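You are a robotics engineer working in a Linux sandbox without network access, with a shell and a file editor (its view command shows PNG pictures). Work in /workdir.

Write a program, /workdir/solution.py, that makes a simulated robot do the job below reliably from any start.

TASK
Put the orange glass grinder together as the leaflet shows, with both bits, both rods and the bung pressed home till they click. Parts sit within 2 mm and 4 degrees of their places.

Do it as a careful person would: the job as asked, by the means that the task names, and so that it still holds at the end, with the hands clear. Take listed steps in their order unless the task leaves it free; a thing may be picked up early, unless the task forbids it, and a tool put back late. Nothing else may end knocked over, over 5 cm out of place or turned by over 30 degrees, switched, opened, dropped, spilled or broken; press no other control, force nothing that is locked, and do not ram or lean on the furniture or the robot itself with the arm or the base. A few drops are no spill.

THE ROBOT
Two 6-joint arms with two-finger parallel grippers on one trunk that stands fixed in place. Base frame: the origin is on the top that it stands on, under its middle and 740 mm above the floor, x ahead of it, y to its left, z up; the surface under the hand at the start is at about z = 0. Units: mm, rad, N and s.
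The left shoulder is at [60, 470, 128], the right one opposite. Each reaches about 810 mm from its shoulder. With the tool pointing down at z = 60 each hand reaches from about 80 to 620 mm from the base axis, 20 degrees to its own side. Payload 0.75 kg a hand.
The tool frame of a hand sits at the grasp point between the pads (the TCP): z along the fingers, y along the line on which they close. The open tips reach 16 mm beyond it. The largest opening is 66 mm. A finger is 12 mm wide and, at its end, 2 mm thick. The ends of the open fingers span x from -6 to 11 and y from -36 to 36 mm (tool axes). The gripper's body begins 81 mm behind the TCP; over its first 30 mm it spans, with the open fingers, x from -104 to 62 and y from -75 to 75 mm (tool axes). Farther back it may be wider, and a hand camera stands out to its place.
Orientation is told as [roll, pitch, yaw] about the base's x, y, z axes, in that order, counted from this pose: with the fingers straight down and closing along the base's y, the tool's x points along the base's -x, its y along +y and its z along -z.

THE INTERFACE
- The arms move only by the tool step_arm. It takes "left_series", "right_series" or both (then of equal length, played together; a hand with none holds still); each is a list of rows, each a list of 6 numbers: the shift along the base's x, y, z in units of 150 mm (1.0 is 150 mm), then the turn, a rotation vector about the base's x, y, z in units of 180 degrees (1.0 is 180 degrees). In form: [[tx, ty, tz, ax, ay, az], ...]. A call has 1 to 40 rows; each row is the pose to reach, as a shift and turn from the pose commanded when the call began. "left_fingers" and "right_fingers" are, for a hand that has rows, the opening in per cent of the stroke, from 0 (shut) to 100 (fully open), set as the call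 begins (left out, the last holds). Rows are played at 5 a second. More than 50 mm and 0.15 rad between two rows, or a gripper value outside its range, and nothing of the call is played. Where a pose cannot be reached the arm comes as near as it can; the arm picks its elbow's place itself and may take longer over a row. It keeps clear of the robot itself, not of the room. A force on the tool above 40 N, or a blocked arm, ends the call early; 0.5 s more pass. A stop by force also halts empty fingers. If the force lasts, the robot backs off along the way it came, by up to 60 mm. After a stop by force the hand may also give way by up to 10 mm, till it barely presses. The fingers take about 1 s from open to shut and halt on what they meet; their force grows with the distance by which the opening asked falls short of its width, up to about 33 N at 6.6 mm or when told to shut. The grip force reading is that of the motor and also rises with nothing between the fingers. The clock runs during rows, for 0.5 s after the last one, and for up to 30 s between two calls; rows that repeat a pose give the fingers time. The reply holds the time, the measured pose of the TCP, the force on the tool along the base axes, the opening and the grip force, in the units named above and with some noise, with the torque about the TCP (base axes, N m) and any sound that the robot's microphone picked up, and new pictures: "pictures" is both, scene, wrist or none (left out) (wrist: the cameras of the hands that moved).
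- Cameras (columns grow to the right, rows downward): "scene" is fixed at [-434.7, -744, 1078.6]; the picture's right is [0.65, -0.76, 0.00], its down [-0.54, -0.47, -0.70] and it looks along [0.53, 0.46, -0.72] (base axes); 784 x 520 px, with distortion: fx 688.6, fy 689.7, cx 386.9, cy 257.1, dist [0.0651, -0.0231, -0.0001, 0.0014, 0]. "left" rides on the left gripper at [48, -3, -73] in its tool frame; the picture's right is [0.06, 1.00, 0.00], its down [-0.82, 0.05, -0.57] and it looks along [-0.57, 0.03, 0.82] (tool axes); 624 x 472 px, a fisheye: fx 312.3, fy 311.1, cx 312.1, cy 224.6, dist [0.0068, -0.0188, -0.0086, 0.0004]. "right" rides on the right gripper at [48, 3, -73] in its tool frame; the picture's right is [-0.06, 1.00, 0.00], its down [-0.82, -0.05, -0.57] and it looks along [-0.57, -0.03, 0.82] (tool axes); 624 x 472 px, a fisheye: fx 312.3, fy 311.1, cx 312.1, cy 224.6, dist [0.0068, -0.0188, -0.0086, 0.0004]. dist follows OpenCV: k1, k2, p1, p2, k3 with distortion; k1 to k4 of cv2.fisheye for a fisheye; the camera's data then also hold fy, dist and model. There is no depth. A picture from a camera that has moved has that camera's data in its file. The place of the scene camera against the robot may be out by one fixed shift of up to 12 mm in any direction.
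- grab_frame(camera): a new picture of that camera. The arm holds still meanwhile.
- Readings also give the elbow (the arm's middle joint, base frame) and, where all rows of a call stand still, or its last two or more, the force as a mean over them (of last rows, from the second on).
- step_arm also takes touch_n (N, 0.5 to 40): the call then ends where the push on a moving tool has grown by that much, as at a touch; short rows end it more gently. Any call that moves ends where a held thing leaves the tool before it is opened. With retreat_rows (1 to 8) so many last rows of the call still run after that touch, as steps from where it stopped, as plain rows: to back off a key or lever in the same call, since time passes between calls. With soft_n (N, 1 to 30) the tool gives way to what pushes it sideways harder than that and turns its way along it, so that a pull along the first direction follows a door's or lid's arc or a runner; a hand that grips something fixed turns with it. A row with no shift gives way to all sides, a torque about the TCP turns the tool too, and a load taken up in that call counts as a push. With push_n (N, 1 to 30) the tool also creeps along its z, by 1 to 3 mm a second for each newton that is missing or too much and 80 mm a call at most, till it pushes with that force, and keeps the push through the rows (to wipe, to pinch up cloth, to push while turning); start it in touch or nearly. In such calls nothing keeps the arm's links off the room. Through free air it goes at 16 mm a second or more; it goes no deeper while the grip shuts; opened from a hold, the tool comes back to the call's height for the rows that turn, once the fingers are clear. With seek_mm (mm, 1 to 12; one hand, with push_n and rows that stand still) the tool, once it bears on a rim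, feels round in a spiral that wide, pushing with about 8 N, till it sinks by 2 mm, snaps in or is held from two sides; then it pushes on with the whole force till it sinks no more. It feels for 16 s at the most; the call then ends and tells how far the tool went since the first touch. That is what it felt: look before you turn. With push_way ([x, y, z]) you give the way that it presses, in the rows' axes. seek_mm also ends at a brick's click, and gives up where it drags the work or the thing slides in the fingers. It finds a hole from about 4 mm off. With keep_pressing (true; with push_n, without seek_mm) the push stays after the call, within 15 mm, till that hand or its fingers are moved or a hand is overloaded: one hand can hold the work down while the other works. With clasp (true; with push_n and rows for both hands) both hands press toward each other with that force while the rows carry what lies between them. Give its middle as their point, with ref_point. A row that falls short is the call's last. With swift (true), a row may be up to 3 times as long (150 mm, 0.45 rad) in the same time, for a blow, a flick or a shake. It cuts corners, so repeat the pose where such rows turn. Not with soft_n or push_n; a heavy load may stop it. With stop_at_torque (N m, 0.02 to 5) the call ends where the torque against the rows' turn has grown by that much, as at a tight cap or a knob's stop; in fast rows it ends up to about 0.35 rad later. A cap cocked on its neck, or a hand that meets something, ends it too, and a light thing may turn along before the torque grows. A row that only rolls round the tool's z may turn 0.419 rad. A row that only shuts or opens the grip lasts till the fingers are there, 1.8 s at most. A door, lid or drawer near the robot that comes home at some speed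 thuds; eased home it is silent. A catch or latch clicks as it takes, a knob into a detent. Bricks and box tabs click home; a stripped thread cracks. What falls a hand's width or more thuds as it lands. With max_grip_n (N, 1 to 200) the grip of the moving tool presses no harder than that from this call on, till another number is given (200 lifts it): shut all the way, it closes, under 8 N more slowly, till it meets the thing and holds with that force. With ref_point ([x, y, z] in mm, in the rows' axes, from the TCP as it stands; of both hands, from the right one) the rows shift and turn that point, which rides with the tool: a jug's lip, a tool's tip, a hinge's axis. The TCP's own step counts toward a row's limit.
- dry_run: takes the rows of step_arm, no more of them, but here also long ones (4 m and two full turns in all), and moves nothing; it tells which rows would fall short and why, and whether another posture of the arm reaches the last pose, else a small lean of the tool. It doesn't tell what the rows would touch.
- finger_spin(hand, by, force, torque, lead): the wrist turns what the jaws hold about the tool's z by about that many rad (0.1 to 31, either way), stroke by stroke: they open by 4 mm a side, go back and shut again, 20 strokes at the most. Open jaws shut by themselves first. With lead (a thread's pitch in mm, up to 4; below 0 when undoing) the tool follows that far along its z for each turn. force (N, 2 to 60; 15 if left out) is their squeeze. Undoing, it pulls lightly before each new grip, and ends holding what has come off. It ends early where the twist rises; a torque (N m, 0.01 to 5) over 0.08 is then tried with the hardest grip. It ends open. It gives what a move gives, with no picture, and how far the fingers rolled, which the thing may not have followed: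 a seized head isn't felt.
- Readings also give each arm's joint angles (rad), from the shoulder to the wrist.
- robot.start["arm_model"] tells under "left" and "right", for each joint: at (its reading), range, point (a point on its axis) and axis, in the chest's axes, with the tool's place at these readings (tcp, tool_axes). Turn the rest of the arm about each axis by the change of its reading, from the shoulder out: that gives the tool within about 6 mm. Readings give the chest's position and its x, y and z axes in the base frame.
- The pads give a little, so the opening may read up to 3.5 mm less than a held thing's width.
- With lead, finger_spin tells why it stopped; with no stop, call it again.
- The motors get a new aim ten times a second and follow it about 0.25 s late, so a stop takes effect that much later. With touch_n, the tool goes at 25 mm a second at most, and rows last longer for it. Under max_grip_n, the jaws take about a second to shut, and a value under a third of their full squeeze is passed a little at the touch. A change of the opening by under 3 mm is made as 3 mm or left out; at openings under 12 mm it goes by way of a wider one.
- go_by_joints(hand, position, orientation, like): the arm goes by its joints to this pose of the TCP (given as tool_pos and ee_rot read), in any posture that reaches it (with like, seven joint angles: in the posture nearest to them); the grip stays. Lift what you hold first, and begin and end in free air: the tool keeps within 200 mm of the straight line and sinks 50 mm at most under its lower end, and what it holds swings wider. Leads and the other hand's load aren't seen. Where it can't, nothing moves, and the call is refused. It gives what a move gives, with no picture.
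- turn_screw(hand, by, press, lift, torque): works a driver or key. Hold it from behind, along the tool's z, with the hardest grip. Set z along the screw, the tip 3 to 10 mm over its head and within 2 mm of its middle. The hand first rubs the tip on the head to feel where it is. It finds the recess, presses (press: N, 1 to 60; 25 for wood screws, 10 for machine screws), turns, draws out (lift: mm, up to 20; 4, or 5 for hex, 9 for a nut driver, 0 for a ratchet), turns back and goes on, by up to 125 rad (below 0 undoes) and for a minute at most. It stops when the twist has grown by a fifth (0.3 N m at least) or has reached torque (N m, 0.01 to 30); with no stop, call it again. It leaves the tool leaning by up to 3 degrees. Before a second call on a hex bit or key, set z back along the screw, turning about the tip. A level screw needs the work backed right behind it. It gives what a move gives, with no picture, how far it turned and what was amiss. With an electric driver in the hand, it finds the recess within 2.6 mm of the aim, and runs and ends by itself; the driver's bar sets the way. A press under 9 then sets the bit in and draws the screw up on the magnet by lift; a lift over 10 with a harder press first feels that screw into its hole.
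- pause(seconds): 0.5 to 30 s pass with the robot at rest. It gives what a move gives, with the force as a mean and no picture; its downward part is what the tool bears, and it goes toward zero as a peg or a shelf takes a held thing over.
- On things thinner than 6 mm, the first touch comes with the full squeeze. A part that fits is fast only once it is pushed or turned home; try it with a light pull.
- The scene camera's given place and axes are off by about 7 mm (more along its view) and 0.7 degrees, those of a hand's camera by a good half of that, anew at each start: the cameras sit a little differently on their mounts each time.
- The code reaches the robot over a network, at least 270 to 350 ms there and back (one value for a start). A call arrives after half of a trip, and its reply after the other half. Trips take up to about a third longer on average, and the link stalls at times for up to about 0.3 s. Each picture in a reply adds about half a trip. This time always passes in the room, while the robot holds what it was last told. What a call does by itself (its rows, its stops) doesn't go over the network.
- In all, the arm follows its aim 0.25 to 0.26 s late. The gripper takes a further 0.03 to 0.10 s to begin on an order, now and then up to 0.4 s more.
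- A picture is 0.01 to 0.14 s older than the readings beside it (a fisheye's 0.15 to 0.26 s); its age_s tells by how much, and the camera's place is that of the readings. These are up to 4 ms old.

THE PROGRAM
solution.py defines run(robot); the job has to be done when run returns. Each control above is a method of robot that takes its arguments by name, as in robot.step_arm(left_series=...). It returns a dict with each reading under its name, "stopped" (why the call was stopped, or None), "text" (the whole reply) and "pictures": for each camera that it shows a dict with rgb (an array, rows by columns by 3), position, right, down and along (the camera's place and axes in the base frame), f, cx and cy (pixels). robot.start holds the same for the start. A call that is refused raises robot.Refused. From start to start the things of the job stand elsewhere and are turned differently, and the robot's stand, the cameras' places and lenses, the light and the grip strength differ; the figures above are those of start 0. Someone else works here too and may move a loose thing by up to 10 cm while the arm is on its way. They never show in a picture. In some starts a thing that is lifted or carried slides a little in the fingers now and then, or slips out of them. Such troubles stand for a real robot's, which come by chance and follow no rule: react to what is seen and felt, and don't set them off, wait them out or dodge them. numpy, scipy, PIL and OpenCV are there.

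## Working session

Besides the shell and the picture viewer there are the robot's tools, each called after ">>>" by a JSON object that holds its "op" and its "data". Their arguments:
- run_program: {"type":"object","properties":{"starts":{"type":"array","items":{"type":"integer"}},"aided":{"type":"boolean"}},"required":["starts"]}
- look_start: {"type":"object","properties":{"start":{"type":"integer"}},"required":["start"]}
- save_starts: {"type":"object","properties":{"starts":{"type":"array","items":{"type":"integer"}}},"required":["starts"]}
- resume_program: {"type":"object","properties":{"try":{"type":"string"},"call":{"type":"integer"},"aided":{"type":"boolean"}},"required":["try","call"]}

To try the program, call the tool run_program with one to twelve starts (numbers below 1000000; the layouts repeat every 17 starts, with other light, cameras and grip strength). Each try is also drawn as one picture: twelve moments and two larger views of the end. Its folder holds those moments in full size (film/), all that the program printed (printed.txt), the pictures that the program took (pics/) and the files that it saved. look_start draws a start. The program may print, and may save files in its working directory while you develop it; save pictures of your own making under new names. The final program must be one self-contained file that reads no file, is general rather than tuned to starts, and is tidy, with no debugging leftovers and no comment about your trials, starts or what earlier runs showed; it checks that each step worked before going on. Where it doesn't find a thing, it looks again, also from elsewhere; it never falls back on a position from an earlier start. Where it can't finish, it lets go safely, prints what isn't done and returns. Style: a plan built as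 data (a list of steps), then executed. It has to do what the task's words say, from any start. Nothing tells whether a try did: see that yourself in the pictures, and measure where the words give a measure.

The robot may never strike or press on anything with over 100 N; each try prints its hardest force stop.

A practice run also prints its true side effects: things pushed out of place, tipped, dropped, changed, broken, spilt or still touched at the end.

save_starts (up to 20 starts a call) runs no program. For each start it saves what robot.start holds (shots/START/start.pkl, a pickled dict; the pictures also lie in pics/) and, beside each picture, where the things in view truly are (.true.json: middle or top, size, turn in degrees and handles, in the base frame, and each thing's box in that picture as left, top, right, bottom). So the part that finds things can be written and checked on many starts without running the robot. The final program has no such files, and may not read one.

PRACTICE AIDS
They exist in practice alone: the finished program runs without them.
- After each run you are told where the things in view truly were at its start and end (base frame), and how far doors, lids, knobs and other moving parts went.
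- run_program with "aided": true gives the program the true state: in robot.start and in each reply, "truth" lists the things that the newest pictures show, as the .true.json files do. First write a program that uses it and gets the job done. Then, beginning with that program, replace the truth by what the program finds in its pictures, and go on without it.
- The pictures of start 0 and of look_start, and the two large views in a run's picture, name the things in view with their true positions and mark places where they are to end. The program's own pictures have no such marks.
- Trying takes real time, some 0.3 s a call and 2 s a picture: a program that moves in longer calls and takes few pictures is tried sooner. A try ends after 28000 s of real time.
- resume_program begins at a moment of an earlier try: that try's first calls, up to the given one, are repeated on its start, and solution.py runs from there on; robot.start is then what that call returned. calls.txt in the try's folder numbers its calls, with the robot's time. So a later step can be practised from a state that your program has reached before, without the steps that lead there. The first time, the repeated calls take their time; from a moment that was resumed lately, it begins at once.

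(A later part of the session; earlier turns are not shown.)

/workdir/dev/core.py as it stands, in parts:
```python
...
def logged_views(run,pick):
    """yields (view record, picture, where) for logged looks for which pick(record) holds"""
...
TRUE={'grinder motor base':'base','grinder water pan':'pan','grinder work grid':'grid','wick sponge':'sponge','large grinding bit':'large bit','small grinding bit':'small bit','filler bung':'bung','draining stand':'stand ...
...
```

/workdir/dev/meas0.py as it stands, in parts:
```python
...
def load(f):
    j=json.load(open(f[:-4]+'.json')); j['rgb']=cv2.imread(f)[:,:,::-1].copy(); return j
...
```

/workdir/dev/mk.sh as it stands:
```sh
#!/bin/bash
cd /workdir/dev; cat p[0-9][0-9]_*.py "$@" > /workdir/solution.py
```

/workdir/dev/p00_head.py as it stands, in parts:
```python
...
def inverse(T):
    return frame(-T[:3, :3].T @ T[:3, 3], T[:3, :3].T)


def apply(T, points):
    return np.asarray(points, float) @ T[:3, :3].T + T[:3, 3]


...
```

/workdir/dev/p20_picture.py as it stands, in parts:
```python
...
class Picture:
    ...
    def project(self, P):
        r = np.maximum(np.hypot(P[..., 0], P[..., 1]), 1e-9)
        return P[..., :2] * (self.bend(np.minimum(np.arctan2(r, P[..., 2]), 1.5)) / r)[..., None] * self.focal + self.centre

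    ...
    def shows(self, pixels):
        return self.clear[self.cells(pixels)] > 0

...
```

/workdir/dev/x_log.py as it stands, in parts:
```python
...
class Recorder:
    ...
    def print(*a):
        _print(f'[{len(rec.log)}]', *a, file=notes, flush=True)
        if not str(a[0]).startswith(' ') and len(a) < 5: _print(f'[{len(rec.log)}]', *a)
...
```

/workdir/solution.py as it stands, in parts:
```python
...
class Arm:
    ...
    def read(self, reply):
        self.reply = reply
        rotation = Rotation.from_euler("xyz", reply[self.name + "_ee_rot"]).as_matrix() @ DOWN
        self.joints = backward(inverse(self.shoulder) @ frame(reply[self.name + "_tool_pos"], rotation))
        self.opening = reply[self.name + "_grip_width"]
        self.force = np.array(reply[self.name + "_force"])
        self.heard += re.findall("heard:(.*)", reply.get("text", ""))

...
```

```bash
cd /workdir/dev; cat p80_job.py
```

```text
# ------------------------------------------------------------------ the job

# A part goes onto another thing at a seat, straight down from `rise` above it. On the way it can catch at the
# heights `rims`; there it is moved round in circles as wide as `stir`. From within `short` of the seat, a loose
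# part settles by itself, and one that `clicks` is pressed home.
Part = collections.namedtuple("Part", "name onto seat rise rims stir short clicks")
PARTS = {part.name: part for part in [
    Part("pan", "base", (0, -15, TOP), 86, (52.5, 21.5, 6), 6, 4.5, False),
    Part("grid", "pan", (0, 0, LEDGE), 68, (33.5, 6.3), 6, 4.5, False),
    Part("bung", "grid", (36, -40, PLATE - 7), 45, (7,), 2.5, 7.5, True),
    Part("sponge", "grid", (0, 37.5, 3.6 - LEDGE), 58, (22,), 0, 11, False),
    Part("large bit", "base", (*SHAFT, TOP + 22), 66, (30.5,), 5, 18, True),
    Part("small bit", "base", (*SHAFT, TOP + 44.6), 56, (8,), 3, 9, True),
    Part("first rod", "base", (SOCKET_X, SOCKET_Y, TOP - 14), 70, (14,), 5, 6, True),
    Part("second rod", "base", (-SOCKET_X, SOCKET_Y, TOP - 14), 70, (14,), 5, 6, True),
    Part("shield", "base", (0, SOCKET_Y, TOP + 10), 86, (51,), 6, 11, False),
]}
ATTEMPTS = 12


def seat_of(rig, part):
    return rig.belief.where(part.onto) @ frame(part.seat)


def home_of(rig, name):
    """Where the thing belongs on the motor base, if all under it stand in the middle of their play."""
    return home_of(rig, PARTS[name].onto) @ frame(PARTS[name].seat) if name in PARTS else rig.belief.where(name)


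def off_seat(rig, part):
    """How far the part is from its seat: sideways, upward, and turned from the nearest of its like turns."""
    T, kind = inverse(seat_of(rig, part)) @ rig.belief.where(part.name), KINDS[part.name]
    turned = min(np.linalg.norm(offset(T, spin)[3:]) for spin in GRIPS[part.name].turns) if kind.repeats else angle_between(T[:3, 2], EZ)
    return np.hypot(*T[:2, 3]), T[2, 3], turned / DEG


def off_middle(rig, part):
    """How far the part is from where it belongs on the motor base, shift and turn taken together, in mm."""
    d = offset(home_of(rig, part.name), rig.belief.where(part.name))
    return np.hypot(*d[:2]) + abs(d[5]) * KINDS[part.name].size.max() / 4


def entered(rig, part):
    """Whether the part is a push fit that stands in its place already, so that pressing is all that is left to do."""
    sideways, height, turned = off_seat(rig, part)
    if sideways > 6:
        rig.fast.discard(part.name)
    return part.name in rig.fast or part.clicks and sideways < 2 and height < 3.5 and turned < 10


def search_for(rig, names):
    """Looks for those of the things that haven't been seen yet, and tells which are still missing."""
    unseen = {"stand" if name in ON_STAND else name for name in names} - set(rig.belief.things())
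    return rig.survey(unseen) if unseen else []


def look_at_base(rig):
    """Takes a close look at the motor base and at what is on it."""
    rig.belief.shake()
    rig.locate(rig.nearer_hand(rig.belief.where("base")[:3, 3]), "base")


def check_hold(rig, hand, name, marks):
    """Looks at the held thing and the marks, and tells whether one of the marks was seen."""
    b = rig.belief
    if rig.arms[hand].opening < GRIPS[name].narrowest:
        raise Trouble("it slipped out of the fingers")
    b.loosen(name, spread(0.15, 0.05, 0.15, 0.1, 0.2, 0.1), b.where(hand, name) @ PAD)
    seen = rig.look(hand, marks + [name]).seen
    if name not in seen or marks and marks[0] not in seen: print("      only", seen)  #D
    return any(mark in seen for mark in marks)


def take_hold(rig, name, carry, rise):
    """Comes down on the thing by sight and grips it."""
    b, hand, grips = rig.belief, carry.hand, GRIPS[name]

    def goal():
        return b.where(name) @ carry.grip

    def look():
        if name not in rig.look(hand, [name]).seen:
            raise Trouble("lost sight of it on the way down")

    rig.go(hand, b.joints_for(hand, raised(goal(), rise)), grips.opening)
    rig.close_in(hand, hand, goal, rise, 20, look)
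    if not any(rig.lower(hand, hand, raised(goal(), 3), 1.5) for _ in range(2)):
        raise Trouble("the fingers met something")
    look()
    rig.lower(hand, hand, goal(), 0.6)
    print("   grasp", np.round(rig.miss(hand, goal()), 2))  #D
    rig.hold(hand, 8, opening=0, max_grip_n=grips.force)
    if not grips.narrowest < rig.arms[hand].opening < grips.width + 2.5:
        rig.hold(hand, 6, opening=grips.opening)
        raise Trouble("the fingers missed it")
    b.hang(name, hand)
    rig.widths[hand], pad = grips.width, carry.grip @ PAD
    b.loosen(name, spread(0.3, 2, 0.3, 2, 0.7, 3), pad)
    pinch = np.diag(1 / np.square([np.inf, 0.15, np.inf, 0.4 * DEG, np.inf, 0.4 * DEG]))
    b.observe(name, hand, inverse(carry.grip), riding(pad).T @ pinch @ riding(pad))


def fetch(rig, part):
    """Takes a close look at the part and grips it with the hand that suits best."""
    b, name, hand = rig.belief, part.name, None
    for missing in search_for(rig, (name, part.onto)):
        raise Trouble(f"can't find the {missing}")
    carry = plan_carry(rig, name, seat_of(rig, part), part.rise)
    for _ in range(3):
        if hand is None or carry.hand not in (hand, None):
            hand = carry.hand or rig.nearer_hand(b.where(name)[:3, 3])
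            rig.locate(hand, name, b.joints_for(hand, b.where(name) @ carry.grip) if carry.hand else None)
            carry = plan_carry(rig, name, seat_of(rig, part), part.rise, hand)
            if carry.hand: print(name, carry.hand, round(carry.cost, 2), "tilt", round(np.degrees(np.arcsin(carry.grip[2, 0]))), "at", (carry.grip @ PAD)[:3, 3].round(), carry.stopover is not None)  #D
    if np.isinf(carry.cost):
        raise Trouble("no way to take hold of it")
    rig.park(but=carry.hand)
    take_hold(rig, name, carry, part.rise)


def pick_up(rig, part):
    """Lifts the gripped part and looks how it sits in the fingers."""
    hand = rig.holder(part.name)
    rig.lift(hand, part.rise)
    rig.belief.loosen(hand, rig.belief.BEND)
    check_hold(rig, hand, part.name, [])


def let_go(rig, hand, name, parent, rise):
    """Opens the fingers and lifts them clear."""
    b = rig.belief
    rig.hold(hand, 6, opening=GRIPS[name].opening)
    b.hang(name, parent)
    b.loosen(name, spread(0.7, 0.7, 1, 1, 1, 1))
    if parent in b.seated:
        b.loosen(parent, b.PLAY)
    rig.lift(hand, min(rise, 60))


def set_down(rig, name, carry, rise):
    """Stands the held thing on the table."""
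    b, hand, pose = rig.belief, carry.hand, carry.stopover @ carry.spin
    rig.go(hand, b.joints_for(hand, raised(pose, 40) @ b.where(hand, name)))
    rig.close_in(hand, name, lambda: pose, 40, 3, lambda: check_hold(rig, hand, name, []))
    rig.lower(hand, name, raised(pose, -20))
    rig.ease(hand)
    let_go(rig, hand, name, None, rise)


class Fitting:
    """One go at getting a held part into its seat, where it is to have that spin about its own axis."""

    EIGHTHS = np.arange(9) * np.pi / 4
    CIRCLE = np.vstack([np.c_[np.cos(EIGHTHS), np.sin(EIGHTHS), 0.003 * np.sin(2 * EIGHTHS)], np.zeros((2, 3))])

    def __init__(self, rig, part, spin=np.eye(4)):
        self.rig, self.part, self.name, self.hand, self.spin = rig, part, part.name, rig.holder(part.name), spin
        self.marks = ["base"] + ["grid"] * ("grid" in rig.belief.seated) + ["pan"] * (part.onto == "pan")

    def goal(self, height=0):
        return raised(seat_of(self.rig, self.part) @ self.spin, height)

    def height(self):
        return off_seat(self.rig, self.part)[1]

    def move(self, shifts, drop=0.0, push=0.0):
        """Plays small shifts of the part, and tells why if they were stopped."""
        return self.rig.play(self.hand, self.rig.steps(self.hand, self.name, np.array(shifts), drop, push))

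    def look(self):
        return check_hold(self.rig, self.hand, self.name, self.marks)

    def look_in_touch(self):
        """In touch, the arm may have bent, the part may have swivelled in the fingers, and a loose thing under it may have slid."""
        b = self.rig.belief
        b.loosen(self.hand, b.BEND / 4)
        b.loosen(self.name, spread(0, 0, 0.3, 0, 1.5, 0), b.where(self.hand, self.name) @ PAD)
        if self.part.onto in b.seated:
            b.loosen(self.part.onto, b.PLAY)
        return self.look()

    def set_upright(self):
        """A push fit whose foot has caught swivels in the fingers; taking the grip back over the foot sets it upright."""
        b, hand = self.rig.belief, self.hand
        T, grip = b.where(self.name), b.where(hand) @ PAD
        across = unit(np.cross(grip[:3, 1], EZ))
        lean, lever = T[:3, 2] @ across, (inverse(T) @ grip)[2, 3]
        if self.part.clicks and abs(lean) > 4.5 * DEG and lever > 3:
            way = -np.sign(lean) * across
            for _ in range(14):
                self.move([0.6 * way] * 2)
                moved = (b.where(hand) @ PAD - grip)[:3, 3] @ way
                if moved > abs(lean) * lever - 0.2:
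                    break
            b.pose[self.name] = inverse(b.where(hand)) @ frame(T[:3, 3], turn(np.cross(EZ, way) * moved / lever) @ T[:3, :3])
            self.look_in_touch()
            print("   upright", np.round((lean / DEG, lever, _, moved), 1), np.round(off_seat(self.rig, self.part), 1))  #D

    def line_up(self):
        """Makes sure that the seat is still where it was, and brings the part over it."""
        rig, hand = self.rig, self.hand

        def above():
            return self.goal(self.part.rise) @ rig.belief.where(hand, self.name)

        rig.belief.shake()
        rig.go(hand, rig.vantage(hand, self.part.onto, above()))
        if not self.look():
            print("   mark not seen")  #D
            rig.locate(hand, "base")
        rig.go(hand, rig.belief.joints_for(hand, above()))

    def work_in(self):
        """Brings the part down from over its seat. Where it sticks on the way, it is lifted off and let down anew."""
        rig, part = self.rig, self.part
        for top in (part.rise, part.rims[0] + 28, part.rims[0] + 28):
            rig.close_in(self.hand, self.name, self.goal, top, part.rims[0] + 11, self.look)
            self.let_down()
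            print("   felt", np.round(off_seat(rig, part), 1), rig.arms[self.hand].force)  #D
            rig.ease(self.hand)
            self.look_in_touch()
            sideways, height, turned = off_seat(rig, part)
            print("   seen", np.round((sideways, height, turned), 1), "CLICK" * (self.name in rig.fast))  #D
            if self.name in rig.fast or -5 < height < part.short and sideways < 4 and turned < 8:
                return
            rig.lift(self.hand, max(10, part.rims[0] + 28 - height))
        raise Trouble("it didn't go in")

    def let_down(self):
        """Centres the part anew over each rim, and lowers it till something bears it."""
        lower = functools.partial(self.rig.lower, self.hand, self.name)
        for rim in self.part.rims:
            if lower(self.goal(rim + 5), 1.0):
                self.look()
                lower(self.goal(rim + 2.5), 0.45)
                print("   rim", rim, np.round(self.rig.miss(self.name, self.goal(rim)), 2))  #D
                lower(self.goal(rim - 4), np.inf)
            if not self.stir(rim):
                return
        lower(self.goal(-8), np.inf if self.part.onto in self.rig.belief.seated else None)

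    def circle(self, radius, push, drop=0.0, middle=0.0):
        """Moves the part once round in a circle, and pushes it down so many N harder."""
        stopped = self.move(radius * self.CIRCLE + middle, drop, push)
        self.look_in_touch()
        print("   circle", radius, push, np.round(off_seat(self.rig, self.part), 1), self.rig.arms[self.hand].force, "CLICK" * (self.name in self.rig.fast), stopped or "")  #D
        self.set_upright()
        return not stopped

    def stir(self, rim):
        """While the part rests on the rim, moves it round the seat's axis in ever wider circles. Tells whether it sank."""
        self.look_in_touch()
        self.set_upright()
        for radius in (1.5, 2, 2.5, 3, 3.5, 4, 5, 6):
            middle = steering(self.rig.belief.where(self.name), self.goal())
            if radius > self.part.stir or self.height() < rim - 2 or not self.circle(radius, 1, middle=middle):
                break
        return self.height() < rim - 2

    def settle(self):
        """A flat part with one edge down may have the other on a rim; drawn toward its low side, it drops in when let go."""
        T = self.rig.belief.where(self.name)
        if np.abs(T[2, :2]) @ KINDS[self.name].size[:2] > 4:
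            print("   draw")  #D
            self.move(np.outer(np.r_[1:6, 5, 5], unit(T[:3, 2] * (1, 1, 0))))
            self.rig.ease(self.hand)

    def press(self):
        """Pushes straight down ever harder, rocking the part a little. It goes on after the click, since
        that sets the part straight. A part that is right down has clicked, heard or not."""
        rig, lowest, hardest = self.rig, self.height() + 1, 0
        for count in range(13):
            (_, height, turned), fast = off_seat(rig, self.part), self.name in rig.fast
            force = rig.arms[self.hand].force
            hardest = max(hardest, force[2], np.linalg.norm(force) - (2 if fast else 6))
            if fast and hardest > 24 and turned < 2.5 and count > 2 or not fast and height > 4 and turned > 12:
                break
            if not self.circle(1.3, 4 * (hardest < 27), np.clip(lowest - height, 0, 8)):
                break
            lowest = min(lowest, height)
        _, height, turned = off_seat(rig, self.part)
        if height < 1.6 and turned < 4:
            rig.fast.add(self.name)
        rig.ease(self.hand)
        if self.name not in rig.fast:
            rig.lift(self.hand, self.part.rims[0] + 11)
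            raise Trouble("it didn't click")

    def draw_to_middle(self):
        """Slides the part on its seat to where it belongs on the motor base."""
        rig = self.rig
        for _ in range(4):
            seen = self.look_in_touch()
            print("   middle", seen, np.round(offset(home_of(rig, self.name), rig.belief.where(self.name)) / [1, 1, 1, DEG, DEG, DEG], 2))  #D
            if not seen or off_middle(rig, self.part) < 0.5:
                break
            for _ in range(3):
                self.move([steering(rig.belief.where(self.name), home_of(rig, self.name))] * 2)
        rig.ease(self.hand)


def sits(rig, part, hand):
    """Whether the part is seen on its seat: from where the hand is, or else from better places."""
    b, name, used = rig.belief, part.name, []
    for limit in (1.5, 2.0, 2.6):
        if used:
            b.loosen(name, spread(1, 1, 1, 1.5, 1.5, 1.5))
            q = rig.viewpoint(hand, name, 140, used[-1], used)
            rig.go(hand, used[-1] if q is None else q, 66)
        used.append(rig.arms[hand].joints)
        seen = name in rig.look(hand, ["base", name]).seen
        sideways, height, turned = off_seat(rig, part)
        print("   after", seen, np.round(off_seat(rig, part), 2))  #D
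        corner = abs(height - 0.6) + np.abs(b.where(name)[2, :2]) @ KINDS[name].size[:2] / 2
        if seen and max(0.9 * sideways, 0.7 * corner, 0.75 * turned) < limit:
            return True
    return False


def leave_seated(rig, part, fitting):
    """Gets the part down the last bit of its way, lets go and checks the outcome."""
    if part.clicks:
        fitting.press()
    else:
        fitting.settle()
    let_go(rig, fitting.hand, part.name, part.onto, part.rise)
    if not sits(rig, part, fitting.hand):
        raise Trouble("it doesn't sit right")


def back_off(rig):
    """After trouble: notes what has left the fingers, lets go of what is fast or seated, and lifts the hands clear."""
    b = rig.belief
    for hand, arm in rig.arms.items():
        part = PARTS.get(rig.held(hand))
        if part:
            rig.hold(hand, 3)
        if part and (part.name in rig.fast or part.name in rig.done):
            let_go(rig, hand, part.name, part.onto, 30)
        elif part and arm.opening < GRIPS[part.name].narrowest:
            if off_seat(rig, part)[0] < 12:
                b.place(part.name, frame(part.seat), part.onto, spread(1, 1, 3, 3, 3, 3))
            else:
                T = level(b.where(part.name), np.eye(4))
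                b.place(part.name, T, None, lying(T, 30, 30))
        for _ in range(4):
            if rig.room(hand).clearance(arm.joints[None], rig.spheres(hand))[0] < 15:
                rig.lift(hand, 30)


def note(rig, part, trouble):
    """Tells of the trouble, and shuns the posture in which it came about."""
    print(f"{part.name}: {trouble}")
    for hand, arm in rig.arms.items():
        if np.abs(arm.joints - PARKED).max() > 0.1:
            rig.shunned[hand].append(arm.joints)


def put_in(rig, part):
    """Gets a part to its seat, and tells whether the job can go on. Where something goes wrong
    it tries anew; a part that is fast is set straight twice at most."""
    name, tries, mends = part.name, 0, 0
    for attempt in range(ATTEMPTS):
        try:
            if attempt:
                back_off(rig)
            if mends > 2:
                break
            if not rig.holder(name):
                fetch(rig, part)
                if entered(rig, part):
                    spin = frame(rotation=level(rig.belief.where(name, part.onto), np.eye(4))[:3, :3])
                    leave_seated(rig, part, Fitting(rig, part, spin))
                    rig.done.add(name)
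                    break
                pick_up(rig, part)
                tries = 0
            carry = plan_carry(rig, name, seat_of(rig, part) if tries < 2 else None, part.rise)
            if np.isinf(carry.cost):
                raise Trouble("no way to put it down")
            if carry.stopover is not None:
                set_down(rig, name, carry, part.rise)
                continue
            fitting, tries = Fitting(rig, part, carry.spin), tries + 1
            fitting.line_up()
            fitting.work_in()
            leave_seated(rig, part, fitting)
            rig.done.add(name)
            break
        except Trouble as trouble:
            note(rig, part, trouble)
            mends += name in rig.fast
    return name in rig.done or name in rig.fast and not rig.holder(name)


def centre(rig, part, limit):
    """The pan and the grid have too much play together; a part that stands so many mm off the middle is drawn there."""
    for attempt in range(4):
        try:
            back_off(rig)
            rig.belief.seat(part.name, frame(part.seat), part.onto)
            look_at_base(rig)
            print("   off middle", np.round(offset(home_of(rig, part.name), rig.belief.where(part.name)) / [1, 1, 1, DEG, DEG, DEG], 2), round(off_middle(rig, part), 2))  #D
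            if off_middle(rig, part) < limit or attempt > 1:
                break
            fetch(rig, part)
            del rig.belief.seated[part.name]
            Fitting(rig, part).draw_to_middle()
        except Trouble as trouble:
            note(rig, part, trouble)
    return not rig.holder(part.name)


def finish(rig):
    """Puts down whatever is still held, and takes the hands clear."""
    for _ in range(3):
        try:
            back_off(rig)
            for name in filter(None, map(rig.held, HANDS)):
                carry = plan_carry(rig, name, None, 50)
                if np.isfinite(carry.cost):
                    set_down(rig, name, carry, 50)
            return rig.park()
        except Trouble as trouble:
            print(f"clearing away: {trouble}")


def look_round(rig):
    """Finds what is on the table, and takes a close look at the motor base."""
    for _ in range(3):
        try:
            missing = search_for(rig, KINDS)
            if "base" not in missing:
                look_at_base(rig)
            if not missing:
                return
        except Trouble as trouble:
            print(f"looking round: {trouble}")


PLAN = [
    (put_in, "pan"),
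    (put_in, "grid"),
    (put_in, "bung"),
    (centre, "grid", 0.75),
    (put_in, "sponge"),
    (centre, "grid", 1.3),
    (put_in, "large bit"),
    (put_in, "small bit"),
    (put_in, "first rod"),
    (put_in, "second rod"),
    (put_in, "shield"),
]


def run(robot):
    rig = Rig(robot)
    look_round(rig)
    for action, name, *details in PLAN:
        part, rig.shunned = PARTS[name], {hand: [] for hand in HANDS}
        if not action(rig, part, *details):
            break
        rig.belief.seat(name, frame(part.seat), part.onto)
    finish(rig)
    missing = [name for name in PARTS if name not in rig.done]
    print("not done: " + ", ".join(missing) if missing else "the grinder is put together")
```

```bash
cd /workdir/dev; mkdir -p old34; cp p??_*.py old34/; cat > mkfinal.sh <<'E'
#!/bin/bash
cd /workdir/dev; cat p[0-9][0-9]_*.py | grep -v '#D$' | cat -s > /tmp/f.py
python3 - <<'P'
import re
s=open('/tmp/f.py').read()
s=re.sub(r'\n+(?=(def |class |# -----))', '\n\n\n', s)
s=re.sub(r'(# -----[^\n]*)\n+', r'\1\n\n', s)
open('/workdir/solution.py','w').write(s)
P
python3 -m py_compile /workdir/solution.py && wc /workdir/solution.py
E
chmod +x mkfinal.sh; cat > mkfinal.sh <<'E'
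#!/bin/bash
cd /workdir/dev; cat p[0-9][0-9]_*.py | grep -v '#D$' > /workdir/solution.py
python3 -m py_compile /workdir/solution.py && wc /workdir/solution.py
E
./mkfinal.sh; grep -n "print(" /workdir/solution.py; cat x_log.py x_drop.py an_end.py t_rest.py; ls /workdir/runs | tail -20; du -sh /workdir/runs; df -h /workdir | tail -1
```

```text
  2175  13923 109739 /workdir/solution.py
2063:    print(f"{part.name}: {trouble}")
2134:            print(f"clearing away: {trouble}")
2147:            print(f"looking round: {trouble}")
2175:    print("not done: " + ", ".join(missing) if missing else "the grinder is put together")

import pickle, time, traceback, os
_run = run
class Recorder:
    def __init__(s, robot):
        s.robot, s.Refused, s.start, s.log = robot, robot.Refused, robot.start, []
    def pack(s, r):
        r = dict(r); r['pictures'] = {k: {**d, 'rgb': cv2.imencode('.png', d['rgb'])[1]} for k, d in (r.get('pictures') or {}).items()}
        return r
    def __getattr__(s, name):
        def call(**k):
            r = getattr(s.robot, name)(**k); s.log.append((name, k, s.pack(r))); return r
        return call
_print = print
_views = []
_learn, _view, _sight = View.learn, Rig.view, View.sight
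def learn(s, name, sight, limit=60):
    ok = _learn(s, name, sight, limit)
    px = s.picture.project(apply(sight.fit.pose, sight.fit.outline.points)) if sight.fit and hasattr(sight.fit, 'each') else None
    s.notes.append(dict(name=name, ok=ok, score=sight.score, agreement=sight.agreement, share=sight.share, support=sight.support, surprise=getattr(sight, 'surprise', -1), px=px,
        merit=None if px is None else sight.fit.each, pose=sight.fit.pose if sight.fit else None, info=sight.fit.info if sight.fit else None,
        where={n: s.belief.where(n) for n in s.belief.things() + [s.hand, s.camera]}, doubt=s.belief.doubt(name, s.hand)))
    return ok
def view(s, hand):
    v = _view(s, hand); v.notes = []; _views.append(dict(call=len(s.robot.log), hand=hand, notes=v.notes, held=s.held(hand))); return v
View.learn, Rig.view = learn, view
def run(robot):
    global print
    rec = Recorder(robot)
    notes = open('notes.txt', 'w')
    def print(*a):
        _print(f'[{len(rec.log)}]', *a, file=notes, flush=True)
        if not str(a[0]).startswith(' ') and len(a) < 5: _print(f'[{len(rec.log)}]', *a)
    try: _run(rec)
    except Exception: _print(traceback.format_exc())
    pickle.dump(dict(start=rec.pack(robot.start), log=rec.log, views=_views), open('log.pkl', 'wb'))

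_follow = Rig.follow
DROP = {"sponge", "bung", "large bit", "small bit", "first rod", "second rod", "shield"}
_rng = None
def follow(s, hand, path, **options):
    global _rng
    if _rng is None: _rng = np.random.default_rng(int(abs(s.robot.start["left_tool_pos"][0] * 10)))
    name = s.held(hand)
    if name in DROP and len(path) > 5 and (_rng.random() < 0.35 or s.belief.where(name)[2, 3] > 40):
        DROP.discard(name)
        k = int(_rng.uniform(0.25, 0.7) * len(path)) + 1
        _follow(s, hand, path[:k], **options)
        print(f"{name}: DROPPED at {s.belief.where(name)[:3, 3].round()}")
        s.hold(hand, 3, opening=GRIPS[name].width + 3.5)
        s.hold(hand, 3, opening=GRIPS[name].width + 14)
        s.hold(hand, 7, opening=0)
        raise Trouble("let fall")
    return _follow(s, hand, path, **options)
Rig.follow = follow
"""an_end.py RUNPREFIX... : the true end state of each part, and its tilt when it snapped"""
from core import *
import glob,sys
for d in sorted(sum((glob.glob(f'/workdir/runs/{p}*') for p in sys.argv[1:]),[])):
    L=pickle.load(open(d+'/log.pkl','rb'))
    tr=[r['truth'] for n,k,r in L['log'] if r.get('truth')]
    end=tr[-1]; base=[t for t in end if 'base' in t['name']][0]
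    out=[]
    for t in end:
        if not any(x in t['name'] for x in ('base','leaflet','stand')):
            c=turn(-EZ*base['yaw']*DEG)@(np.array(t['centre'])-base['centre'])
            out.append(f"{TRUE.get(t['name'],t['name']).split()[-2 if 'bit' in t['name'] else -1][:5]} {t['centre'][2]:.0f}/{t['tilt']}")
    sn=[[t['tilt'] for t in r['truth'] if 'small' in t['name']] for n,k,r in L['log'] if 'snap' in r.get('text','') and r.get('truth')]
    print(d[14:],len(L['log']),' '.join(out),'small at snaps',sum(sn,[]))
"""t_rest.py NAME MAX RUN... : the ratings of each rest in the logged looks that found the loose thing"""
from core import *
import sys,glob
name=sys.argv[1]; kind=KINDS[name]
for d in sorted(sum((glob.glob(f'/workdir/runs/{p}*') for p in sys.argv[3:]),[])):
    run=d.split('/')[-1]; cnt=0; L=pickle.load(open(d+'/log.pkl','rb'))['log']
    for v,p,W in logged_views(run,lambda v:not v['held'] and any(n['name']==name and n['ok'] for n in v['notes'])):
        if W[name][2,3]>40: continue
        cam=W[v['hand']+' camera']; c=apply(W[name],kind.middle); out=[]
        if not 100<np.linalg.norm(c-cam[:3,3])<260: continue
        cnt+=1
        if cnt>int(sys.argv[2]): break
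        for rest in kind.rests:
            best=None
            for yaw in ([0] if abs(rest[2,2])>.99 and not kind.repeats else range(0,360,30)):
                T=frame(rotation=turn(EZ*yaw*DEG))@rest; ray=unit(c-cam[:3,3]); m=apply(T,kind.middle)
                T[:3,3]+=cam[:3,3]+ray*(m[2]-cam[2,3])/ray[2]-m
                class V: picture=p
                s=Sight(V,kind.shape,inverse(cam)@T,lying(T,3,10)+STILL+spread(.3,.3,1,.2,.2,.2),[])
                if best is None or s.worth>best.worth: best=s
            out.append(f"{best.score:.2f}x{best.agreement:.2f} s{best.support:4.1f}/{best.fit.outline.weight.sum() if best.fit else 0:4.1f} m{best.merit:4.1f}")
        print(run,v['call'],f"d{np.linalg.norm(c-cam[:3,3]):.0f} a{angle_between(cam[:3,3]-c,EZ)/DEG:.0f}",' | '.join(out))
030_start0
030_start1
030_start2
030_start3
030_start4
030_start5
031_start15
032_start32
032_start5
032_start6
032_start7
033_start10
033_start11
033_start12
033_start13
033_start8
033_start9
034_start0
034_start2
034_start4
8.8G	/workdir/runs
/dev/vda        252G   11G   71G  14% /
```

>>> {"op": "run_program", "data": {"starts": [99,100,101,103], "aided": false}}

```text
start 99: the program ran to its end; ended at 1359 s after 752 calls; force stops 0; side effects: none; picture: runs/035_start99/film.png
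truly, at the start (base frame, mm): grinder motor base middle [282.0, 36.0, 63.0], turned -100.0 degrees; grinder water pan middle [99.0, 258.0, 13.0], turned 132.0 degrees; grinder work grid middle [255.0, -193.0, 12.0], turned -78.0 degrees; wick sponge middle [420.0, -314.0, 23.0], turned -176.0 degrees; splash shield middle [351.0, 408.0, 69.0], turned -92.0 degrees; large grinding bit middle [42.0, -126.0, 11.0], turned -40.0 degrees; small grinding bit middle [336.0, -371.0, 15.0], turned -47.0 degrees; filler bung middle [429.0, 410.0, 10.0], turned 86.0 degrees; shield rod middle [347.0, 288.0, 42.0], turned -92.0 degrees; shield rod middle [345.0, 238.0, 42.0], turned -92.0 degrees; draining stand middle [348.0, 328.0, 16.0], turned -92.0 degrees; grinder leaflet middle [558.0, -28.0, 133.0], turned -88.0 degrees
truly, at the end (base frame, mm): grinder motor base middle [282.0, 36.0, 63.0], turned -100.0 degrees; grinder water pan middle [267.0, 38.0, 85.0], turned -99.0 degrees; grinder work grid middle [267.0, 38.0, 103.0], turned -99.0 degrees; wick sponge middle [305.0, 32.0, 99.0], turned -99.0 degrees; splash shield middle [359.0, 23.0, 133.0], turned -100.0 degrees; large grinding bit middle [287.0, 35.0, 105.0], turned 87.0 degrees; small grinding bit middle [287.0, 35.0, 131.0], turned -117.0 degrees; filler bung middle [222.0, 9.0, 101.0], turned 143.0 degrees; shield rod middle [369.0, 82.0, 96.0], turned -145.0 degrees; shield rod middle [349.0, -37.0, 96.0], turned -131.0 degrees; draining stand middle [346.0, 330.0, 16.0], turned -92.0 degrees
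grid: lost sight of it on the way down
the grinder is put together

start 100: the program ran to its end; ended at 1512 s after 835 calls; force stops 0; side effects: none; picture: runs/035_start100/film.png
truly, at the start (base frame, mm): grinder motor base middle [206.0, 21.0, 63.0], turned -169.0 degrees; grinder water pan middle [194.0, 285.0, 13.0], turned -14.0 degrees; grinder work grid middle [292.0, -180.0, 12.0], turned 92.0 degrees; wick sponge middle [235.0, -320.0, 23.0], turned 25.0 degrees; splash shield middle [391.0, 321.0, 69.0], turned -89.0 degrees; large grinding bit middle [407.0, -142.0, 11.0], turned 40.0 degrees; small grinding bit middle [311.0, -295.0, 15.0], turned 125.0 degrees; filler bung middle [356.0, 128.0, 10.0], turned 138.0 degrees; shield rod middle [393.0, 201.0, 42.0], turned -89.0 degrees; shield rod middle [395.0, 151.0, 42.0], turned -89.0 degrees; grinder leaflet middle [552.0, -31.0, 133.0], turned -86.0 degrees; draining stand middle [393.0, 241.0, 16.0], turned -89.0 degrees
truly, at the end (base frame, mm): grinder motor base middle [206.0, 21.0, 63.0], turned -169.0 degrees; grinder water pan middle [204.0, 36.0, 85.0], turned -169.0 degrees; grinder work grid middle [205.0, 36.0, 103.0], turned -169.0 degrees; wick sponge middle [212.0, -1.0, 99.0], turned 11.0 degrees; splash shield middle [221.0, -55.0, 133.0], turned -169.0 degrees; large grinding bit middle [207.0, 16.0, 105.0], turned 124.0 degrees; small grinding bit middle [207.0, 16.0, 131.0], turned 168.0 degrees; filler bung middle [161.0, 68.0, 101.0], turned -178.0 degrees; shield rod middle [280.0, -44.0, 96.0], turned -156.0 degrees; shield rod middle [163.0, -67.0, 96.0], turned -93.0 degrees; draining stand middle [389.0, 245.0, 16.0], turned -89.0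 degrees
grid: it doesn't sit right
large bit: lost sight of it on the way down
the grinder is put together

start 101: the program ran to its end; ended at 1374 s after 714 calls; force stops 0; side effects: none; picture: runs/035_start101/film.png
truly, at the start (base frame, mm): grinder motor base middle [210.0, -46.0, 63.0], turned -86.0 degrees; grinder water pan middle [68.0, 167.0, 13.0], turned 51.0 degrees; grinder work grid middle [361.0, -231.0, 12.0], turned 97.0 degrees; wick sponge middle [171.0, -342.0, 23.0], turned 57.0 degrees; splash shield middle [311.0, 338.0, 69.0], turned -83.0 degrees; large grinding bit middle [116.0, -202.0, 11.0], turned 89.0 degrees; small grinding bit middle [112.0, -329.0, 15.0], turned 137.0 degrees; filler bung middle [394.0, 41.0, 10.0], turned 101.0 degrees; shield rod middle [327.0, 219.0, 42.0], turned -83.0 degrees; shield rod middle [333.0, 169.0, 42.0], turned -83.0 degrees; draining stand middle [322.0, 258.0, 16.0], turned -83.0 degrees; grinder leaflet middle [547.0, -155.0, 133.0], turned -89.0 degrees
truly, at the end (base frame, mm): grinder motor base middle [210.0, -46.0, 63.0], turned -86.0 degrees; grinder water pan middle [195.0, -47.0, 85.0], turned -86.0 degrees; grinder work grid middle [196.0, -48.0, 103.0], turned -86.0 degrees; wick sponge middle [233.0, -45.0, 99.0], turned -86.0 degrees; splash shield middle [288.0, -41.0, 133.0], turned -86.0 degrees; large grinding bit middle [215.0, -45.0, 105.0], turned -44.0 degrees; small grinding bit middle [215.0, -45.0, 131.0], turned -119.0 degrees; filler bung middle [158.0, -86.0, 101.0], turned 119.0 degrees; shield rod middle [284.0, 19.0, 96.0], turned -146.0 degrees; shield rod middle [292.0, -100.0, 96.0], turned -162.0 degrees; draining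 stand middle [317.0, 263.0, 16.0], turned -83.0 degrees
grid: lost sight of it on the way down
the grinder is put together

start 103: the program ran to its end; ended at 1285 s after 750 calls; force stops 0; side effects: none; picture: runs/035_start103/film.png
truly, at the start (base frame, mm): grinder motor base middle [244.0, -48.0, 63.0], turned -155.0 degrees; grinder water pan middle [117.0, 228.0, 13.0], turned -27.0 degrees; grinder work grid middle [111.0, -276.0, 12.0], turned 76.0 degrees; wick sponge middle [277.0, -201.0, 23.0], turned 143.0 degrees; splash shield middle [352.0, 343.0, 69.0], turned -71.0 degrees; large grinding bit middle [274.0, -390.0, 11.0], turned -95.0 degrees; small grinding bit middle [387.0, -225.0, 15.0], turned -29.0 degrees; filler bung middle [397.0, -46.0, 10.0], turned 143.0 degrees; shield rod middle [391.0, 229.0, 42.0], turned -71.0 degrees; shield rod middle [407.0, 182.0, 42.0], turned -71.0 degrees; draining stand middle [378.0, 267.0, 16.0], turned -71.0 degrees; grinder leaflet middle [569.0, -228.0, 133.0], turned -78.0 degrees
truly, at the end (base frame, mm): grinder motor base middle [244.0, -48.0, 63.0], turned -155.0 degrees; grinder water pan middle [237.0, -35.0, 85.0], turned -156.0 degrees; grinder work grid middle [236.0, -35.0, 103.0], turned -156.0 degrees; wick sponge middle [252.0, -69.0, 99.0], turned -156.0 degrees; splash shield middle [276.0, -119.0, 133.0], turned -155.0 degrees; large grinding bit middle [246.0, -52.0, 105.0], turned 2.0 degrees; small grinding bit middle [246.0, -52.0, 131.0], turned 46.0 degrees; filler bung middle [187.0, -13.0, 101.0], turned 126.0 degrees; shield rod middle [331.0, -94.0, 96.0], turned -154.0 degrees; shield rod middle [222.0, -144.0, 96.0], turned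 -127.0 degrees; draining stand middle [375.0, 271.0, 16.0], turned -71.0 degrees; grinder leaflet middle [569.0, -228.0, 133.0], turned -78.0 degrees
bung: the fingers met something
the grinder is put together
```

View /workdir/runs/035_start100/film.png

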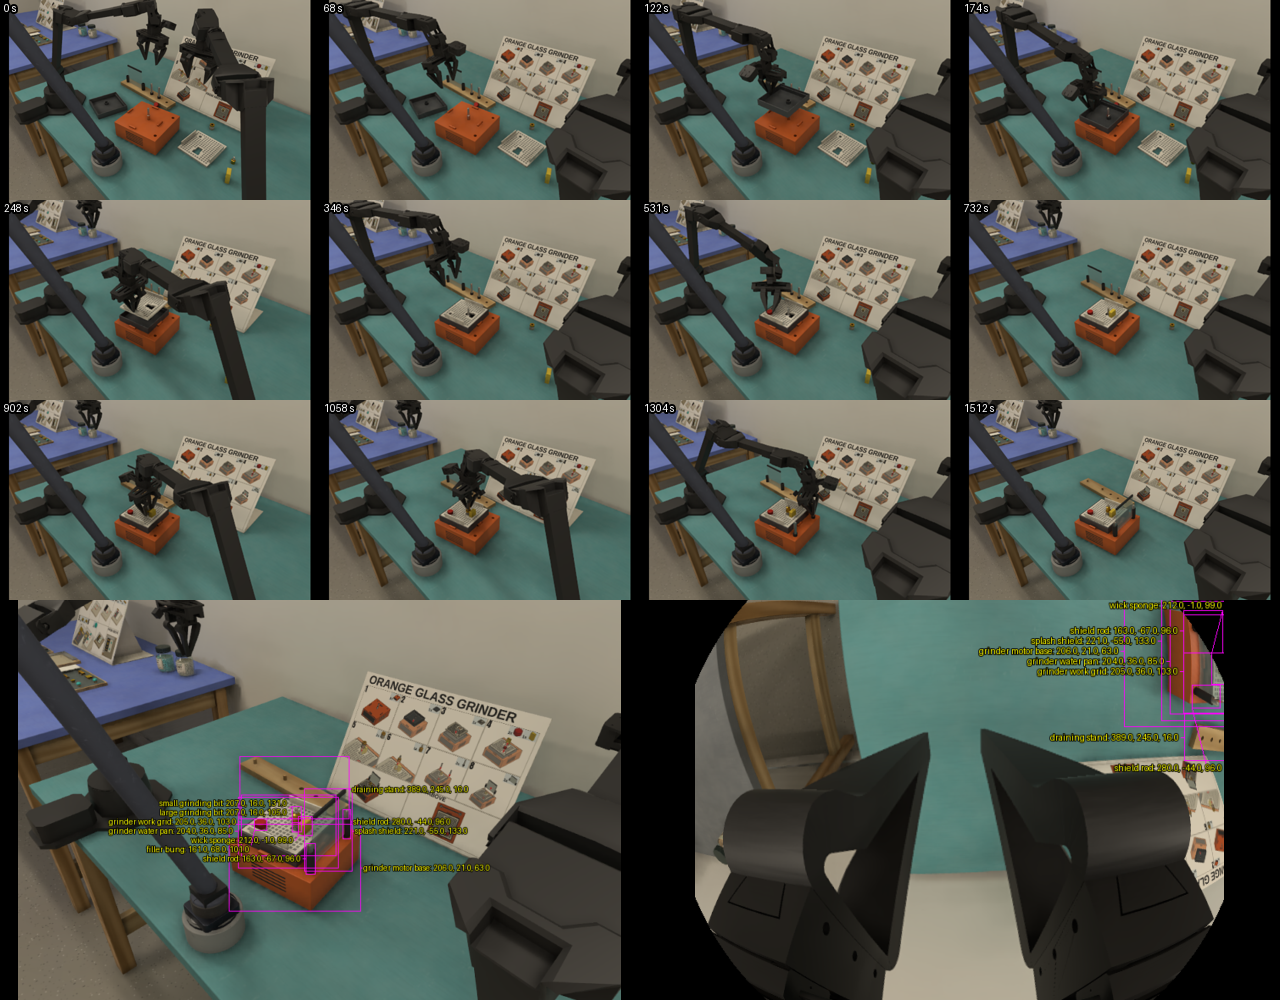

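```bash
cd /workdir/dev; cp /workdir/solution.py final035.py; cat core.py sv.py zm.py cl.py; ls /workdir/runs/035_start100 /workdir/runs/035_start100/film
```

```text
import glob,json,pickle,os
_d=os.path.dirname(os.path.abspath(__file__))
for _f in sorted(glob.glob(_d+'/p[0-9][0-9]_*.py')): exec(compile(open(_f).read(),_f,'exec'))
from scipy.optimize import least_squares
np.set_printoptions(precision=2,suppress=True,linewidth=200)
R0=np.diag([-1.,1,-1])
def loadpic(f):
    j=json.load(open(f[:-4]+'.json')); j['rgb']=cv2.imread(f)[:,:,::-1].copy(); return j
def toolT(r,h): return frame(r[h+'_tool_pos'],Rotation.from_euler('xyz',r[h+'_ee_rot']).as_matrix()@R0)
def grid_(ims,n):
    ims=list(ims)
    while len(ims)%n: ims.append(ims[0]*0)
    return np.vstack([np.hstack(ims[i:i+n]) for i in range(0,len(ims),n)])
def draw(pic,fits,sc=2,alpha=1.4):
    im=cv2.resize(cv2.convertScaleAbs(pic.rgb[:,:,::-1],alpha=alpha),None,fx=sc,fy=sc,interpolation=cv2.INTER_CUBIC)
    for f in fits:
        if not hasattr(f,'each'): continue
        px=pic.project(apply(f.pose,f.outline.points))
        for p,m in zip(px,f.each):
            q=(p+.5)*sc-.5
            cv2.circle(im,(int(q[0]*8),int(q[1]*8)),8,(0,255,0) if m>.3 else (255,0,255),-1,cv2.LINE_AA,3)
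    return im
def gn(res,v,iters=3,h=1e-4,c=2.0):
    v=np.array(v,float)
    for _ in range(iters):
        r=res(v); J=np.array([(res(v+h*e)-r)/h for e in np.eye(len(v))]).T
        for k in range(3):
            rr=r if k==0 else r+J@d
            w=1/(1+(rr/c)**2) if c else np.ones(len(r))
            H=(J.T*w)@J; d=-np.linalg.solve(H,J.T@(w*r))
        v=v+d
    return v,res(v),np.linalg.inv(H)

def loadlog(d):
    L=pickle.load(open(f'/workdir/runs/{d}/log.pkl','rb'))
    for e in L['log']:
        if 'pic' in e: e['pic']['rgb']=cv2.imdecode(e['pic']['rgb'],1)
    return L
def crop(im,px,half,size=240):
    M=np.array([[size/2/half,0,size/2-px[0]*size/2/half],[0,size/2/half,size/2-px[1]*size/2/half]])
    return cv2.warpAffine(im,M,(size,size),flags=cv2.INTER_CUBIC)
class Done(BaseException): pass
class Replay:
    class Refused(Exception): pass
    def __init__(s,run,upto=10**9):
        s.L=pickle.load(open(f'/workdir/runs/{run}/log.pkl','rb')); s.start=s.unpack(s.L['start']); s.log=[]; s.upto=upto; s.strict=True
    def unpack(s,r): return {**r,'pictures':{k:{**d,'rgb':cv2.imdecode(d['rgb'],1)} for k,d in r['pictures'].items()}}
    def __getattr__(s,name):
        def call(**k):
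            if len(s.log)>=min(s.upto,len(s.L['log'])): raise Done()
            n,k0,r=s.L['log'][len(s.log)]
            if n!=name or set(k)!=set(k0):
                print('diverged at',len(s.log)+1,name,n); raise Done()
            s.log.append(0); return s.unpack(r)
        return call
def relook(run,rig=None,upto=10**9):
    """yields (call, rig, hand) for each picture of a run, with the arms' readings kept up"""
    R=Replay(run); rig=Rig(R)
    for i,(n,k,r) in enumerate(R.L['log']):
        if i>=upto: break
        if n=='grab_frame':
            R.log=[0]*i; yield i+1,rig,k['camera']
        else:
            a=rig.arms[k.get('hand') or ('left' if 'left_series' in k else 'right')]; a.read(r); rig.belief.track(a)
def logged_views(run,pick):
    """yields (view record, picture, where) for logged looks for which pick(record) holds"""
    L=pickle.load(open(f'/workdir/runs/{run}/log.pkl','rb')); table={h:[] for h in HANDS}; opening={h:66 for h in HANDS}; views={v['call']:v for v in L['views']}
    for i,(n,k,r) in enumerate(L['log'],1):
        for h in HANDS: opening[h]=r.get(h+'_grip_width',opening[h])
        if i in views:
            v=views[i]; h=v['hand']
            if len(table[h])<4 or (v['notes'] and pick(v)):
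                d=r['pictures'][h]; d={**d,'rgb':cv2.imdecode(d['rgb'],1)}
                if len(table[h])<4:
                    rgb=d['rgb'].astype(float).reshape(-1,3)[::7]; table[h].append(rgb[(rgb[:,1]>1.2*rgb[:,0]+3)&(rgb[:,2]>1.15*rgb[:,0])])
                if v['notes'] and pick(v):
                    p=Picture(d,COLOURS['table'][:3]/np.median(np.vstack(table[h]),0)); W=v['notes'][-1]['where']
                    mask_fingers(p,inverse(W[h])@W[h+' camera'],GRIPS[v['held']].width if v['held'] else opening[h])
                    yield v,p,W
TRUE={'grinder motor base':'base','grinder water pan':'pan','grinder work grid':'grid','wick sponge':'sponge','large grinding bit':'large bit','small grinding bit':'small bit','filler bung':'bung','draining stand':'stand','grinder leaflet':'leaflet'}
def layouts():
    out=[]
    for l in open('/workdir/tmp/truth.txt'):
        if l[0]!=' ': out.append({}); continue
        m=re.match(r' +([a-z ]+) (\(.*\)) (\[.*\]) (\S+) (\S+)',l)
        if m[1] in TRUE: out[-1][TRUE[m[1]]]=(eval(m[2]),float(m[4]),float(m[5]))
    return out
def fake_rig(k):
    class R: start=pickle.load(open(f'/workdir/shots/{k}/start.pkl','rb'))
    rig=Rig(R); b=rig.belief
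    for n,(c,yaw,tilt) in layouts()[k].items():
        rest=KINDS[n].rests[0 if not tilt else 1 if tilt<60 else 2]
        T=frame(rotation=turn(EZ*yaw*DEG))@rest
        if n=='leaflet': T=frame((c[0],c[1],0))@T@frame(); T[:2,3]-=apply(frame(rotation=turn(EZ*yaw*DEG)),(0,90,0))[:2]
        else: T[:2,3]+=np.array(c[:2])-apply(T,KINDS[n].middle)[:2]
        b.place(n,T,None,spread(1,1,1,1,1,1))
    for n,s in ON_STAND.items(): b.place(n,frame(s),'stand',spread(1,1,1,1,1,1))
    for a in rig.arms.values(): a.joints=PARKED.copy(); b.track(a)
    return rig
"""sv.py RUN FIRST LAST [scale] : contact sheet of the looks between two call numbers"""
from core import *
import sys
L=pickle.load(open(f'/workdir/runs/{sys.argv[1]}/log.pkl','rb')); a,b=int(sys.argv[2]),int(sys.argv[3]); sc=float(sys.argv[4]) if len(sys.argv)>4 else 1
ims=[]
for v in L['views']:
    if a<=v['call']<=b:
        im=cv2.imdecode(L['log'][v['call']-1][2]['pictures'][v['hand']]['rgb'],1)[:,:,::-1]
        im=cv2.resize(cv2.convertScaleAbs(im,alpha=1.4),None,fx=sc,fy=sc,interpolation=cv2.INTER_CUBIC if sc>1 else cv2.INTER_AREA)
        for n in v['notes']:
            if n['px'] is not None:
                for p,m in zip(n['px'],n['merit']):
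                    q=(p+.5)*sc-.5; cv2.circle(im,(int(q[0]*8),int(q[1]*8)),int(5+2*sc),((0,255,0) if n['ok'] else (0,255,255)) if m>.3 else (255,0,255),-1,cv2.LINE_AA,3)
        cv2.putText(im,str(v['call']),(5,22),0,.7,(255,255,255),2)
        if len(sys.argv)>5: im=im[:int(330*sc),int(112*sc):int(512*sc)]; cv2.putText(im,str(v['call']),(5,22),0,.7,(255,255,255),2)
        ims.append(im)
        print(v['call'],v['hand'][0],*[f"{n['name']}{'' if n['ok'] else '!!'} {n['score']:.2f} {n['agreement']:.2f} s{n['support']:.0f} x{n['surprise']:.0f} |" for n in v['notes']])
cv2.imwrite('/workdir/tmp/a.png',grid_(ims,max(1,min(len(ims),int(1950/ims[0].shape[1])))))
"""zm.py THING HALF RUN:CALL... : enlarged crops round a thing with the fitted edge points"""
from core import *
import sys
name,half=sys.argv[1],float(sys.argv[2]); ims=[]; cache={}
for a in sys.argv[3:]:
    run,c=a.split(':'); c=int(c)
    if run not in cache: cache={run:pickle.load(open(f'/workdir/runs/{run}/log.pkl','rb'))}
    L=cache[run]; v=[v for v in L['views'] if v['call']==c][0]; n=[n for n in v['notes'] if n['name']==name][-1]
    im=cv2.convertScaleAbs(cv2.imdecode(L['log'][c-1][2]['pictures'][v['hand']]['rgb'],1)[:,:,::-1],alpha=1.5)
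    mid=(n['px'].min(0)+n['px'].max(0))/2; S=620; k=S/2/half; im=crop(im,mid,half,S)
    for p,m in zip(n['px'],n['merit']):
        q=(p-mid)*k+S/2; cv2.circle(im,(int(q[0]*8),int(q[1]*8)),12,(0,255,0) if m>.3 else (255,0,255),-1,cv2.LINE_AA,3)
    cv2.putText(im,a,(5,22),0,.6,(255,255,255),2); ims.append(im)
cv2.imwrite('/workdir/tmp/a.png',grid_(ims,3))
"""cl.py RUN FIRST LAST [THING]: calls with readings"""
from core import *
import sys
L=pickle.load(open(f'/workdir/runs/{sys.argv[1]}/log.pkl','rb')); a,b=int(sys.argv[2]),int(sys.argv[3])
for i,(n,k,r) in enumerate(L['log'],1):
    if a<=i<=b:
        if n=='grab_frame':
            tr={TRUE.get(t['name'],t['name']):t for t in r.get('truth',[])}
            print(i,'look',*[f"{m} {tr[m]['centre']} {tr[m]['yaw']}/{tr[m]['tilt']}" for m in sys.argv[4:] if m in tr]); continue
        h=k.get('hand') or ('left' if 'left_series' in k else 'right'); s=np.array(k.get(h+'_series',[[0]*6]))
        print(i,n[:4],h[0],len(s),(s[-1,:3]*150).round(1),'f',k.get(h+'_fingers'),'pos',r[h+'_tool_pos'],'F',r[h+'_force'],'w',r[h+'_grip_width'],r['stopped'] or '',re.findall('heard:.*',r['text']))
/workdir/runs/035_start100:
calls.txt
film
film.png
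pics
printed.txt
solution.py

/workdir/runs/035_start100/film:
00_0s.png
01_68s.png
02_122s.png
03_174s.png
04_248s.png
05_346s.png
06_531s.png
07_732s.png
08_902s.png
09_1058s.png
10_1304s.png
11_1512s.png
```

```bash
cd /workdir/dev; export OMP_NUM_THREADS=1; cat > mkcases.py <<'E'
"""caches looks at loose small things with their true tilts"""
from core import *
import sys
cases=[]
for d in sorted(glob.glob('/workdir/runs/0[23]*')):
    if not os.path.exists(d+'/log.pkl'): continue
    run=d.split('/')[-1]
    L=pickle.load(open(d+'/log.pkl','rb'))
    if 'views' not in L: continue
    log=L['log']; del L; count=collections.Counter(); out=0
    try:
      for v,p,W in logged_views(run,lambda v:not v['held']):
        tr=log[v['call']-1][2].get('truth') or []; cam=W[v['hand']+' camera']; want=[]
        for t in tr:
            n=TRUE.get(t['name'],'first rod' if 'rod' in t['name'] else 'shield')
            if n in('base','stand','leaflet','pan','grid') or t['centre'][2]>30: continue
            P=apply(inverse(cam),t['centre']); dist=np.linalg.norm(P)
            if dist>480 or not p.shows(p.project(P[None]))[0]: continue
            key=(n,round(t['tilt']/30),int(dist>260)+int(dist>135))
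            if count[key]>=(1 if t['tilt']<10 else 4): continue
            count[key]+=1; want.append((n,np.array(t['centre']),t['tilt'],t['yaw'],dist))
        if want:
            dat=log[v['call']-1][2]['pictures'][v['hand']]; raw=cv2.imdecode(dat['rgb'],1)
            gain=p.rgb.reshape(-1,3).sum(0,dtype=float)/raw.reshape(-1,3).sum(0)
            cases.append(dict(run=run,call=v['call'],hand=v['hand'],data=dat,gain=gain,clear=cv2.imencode('.png',p.clear)[1],W=W,want=want)); out+=len(want)
    except Exception as e: print('err',e)
    print(run,out,flush=True)
pickle.dump(cases,open('/workdir/tmp/cases.pkl','wb'))
c=collections.Counter((w[0],round(w[2]/10)*10) for k in cases for w in k['want']); print(sorted(c.items()))
E
time python3 mkcases.py | tail -30; ls -la /workdir/tmp/cases.pkl
```

```text
024_start4 12
024_start9 12
028_start10 12
028_start14 12
028_start16 12
028_start9 12
029_start0 6
029_start10 12
029_start13 12
029_start14 12
030_start0 12
030_start1 12
030_start2 12
030_start3 18
030_start4 12
030_start5 18
032_start32 19
032_start5 12
032_start6 12
032_start7 12
033_start10 12
033_start11 12
033_start12 12
033_start13 19
033_start8 12
033_start9 19
034_start0 30
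034_start2 16
034_start4 18
[(('bung', 0), 128), (('bung', 40), 10), (('bung', 90), 49), (('bung', 180), 8), (('first rod', 90), 14), (('large bit', 0), 136), (('large bit', 90), 8), (('small bit', 0), 135), (('sponge', 0), 135)]
-rw-r--r-- 1 agent agent 201737923 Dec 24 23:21 /workdir/tmp/cases.pkl
real	1m6.164s
user	1m1.424s
sys	0m3.520s
```

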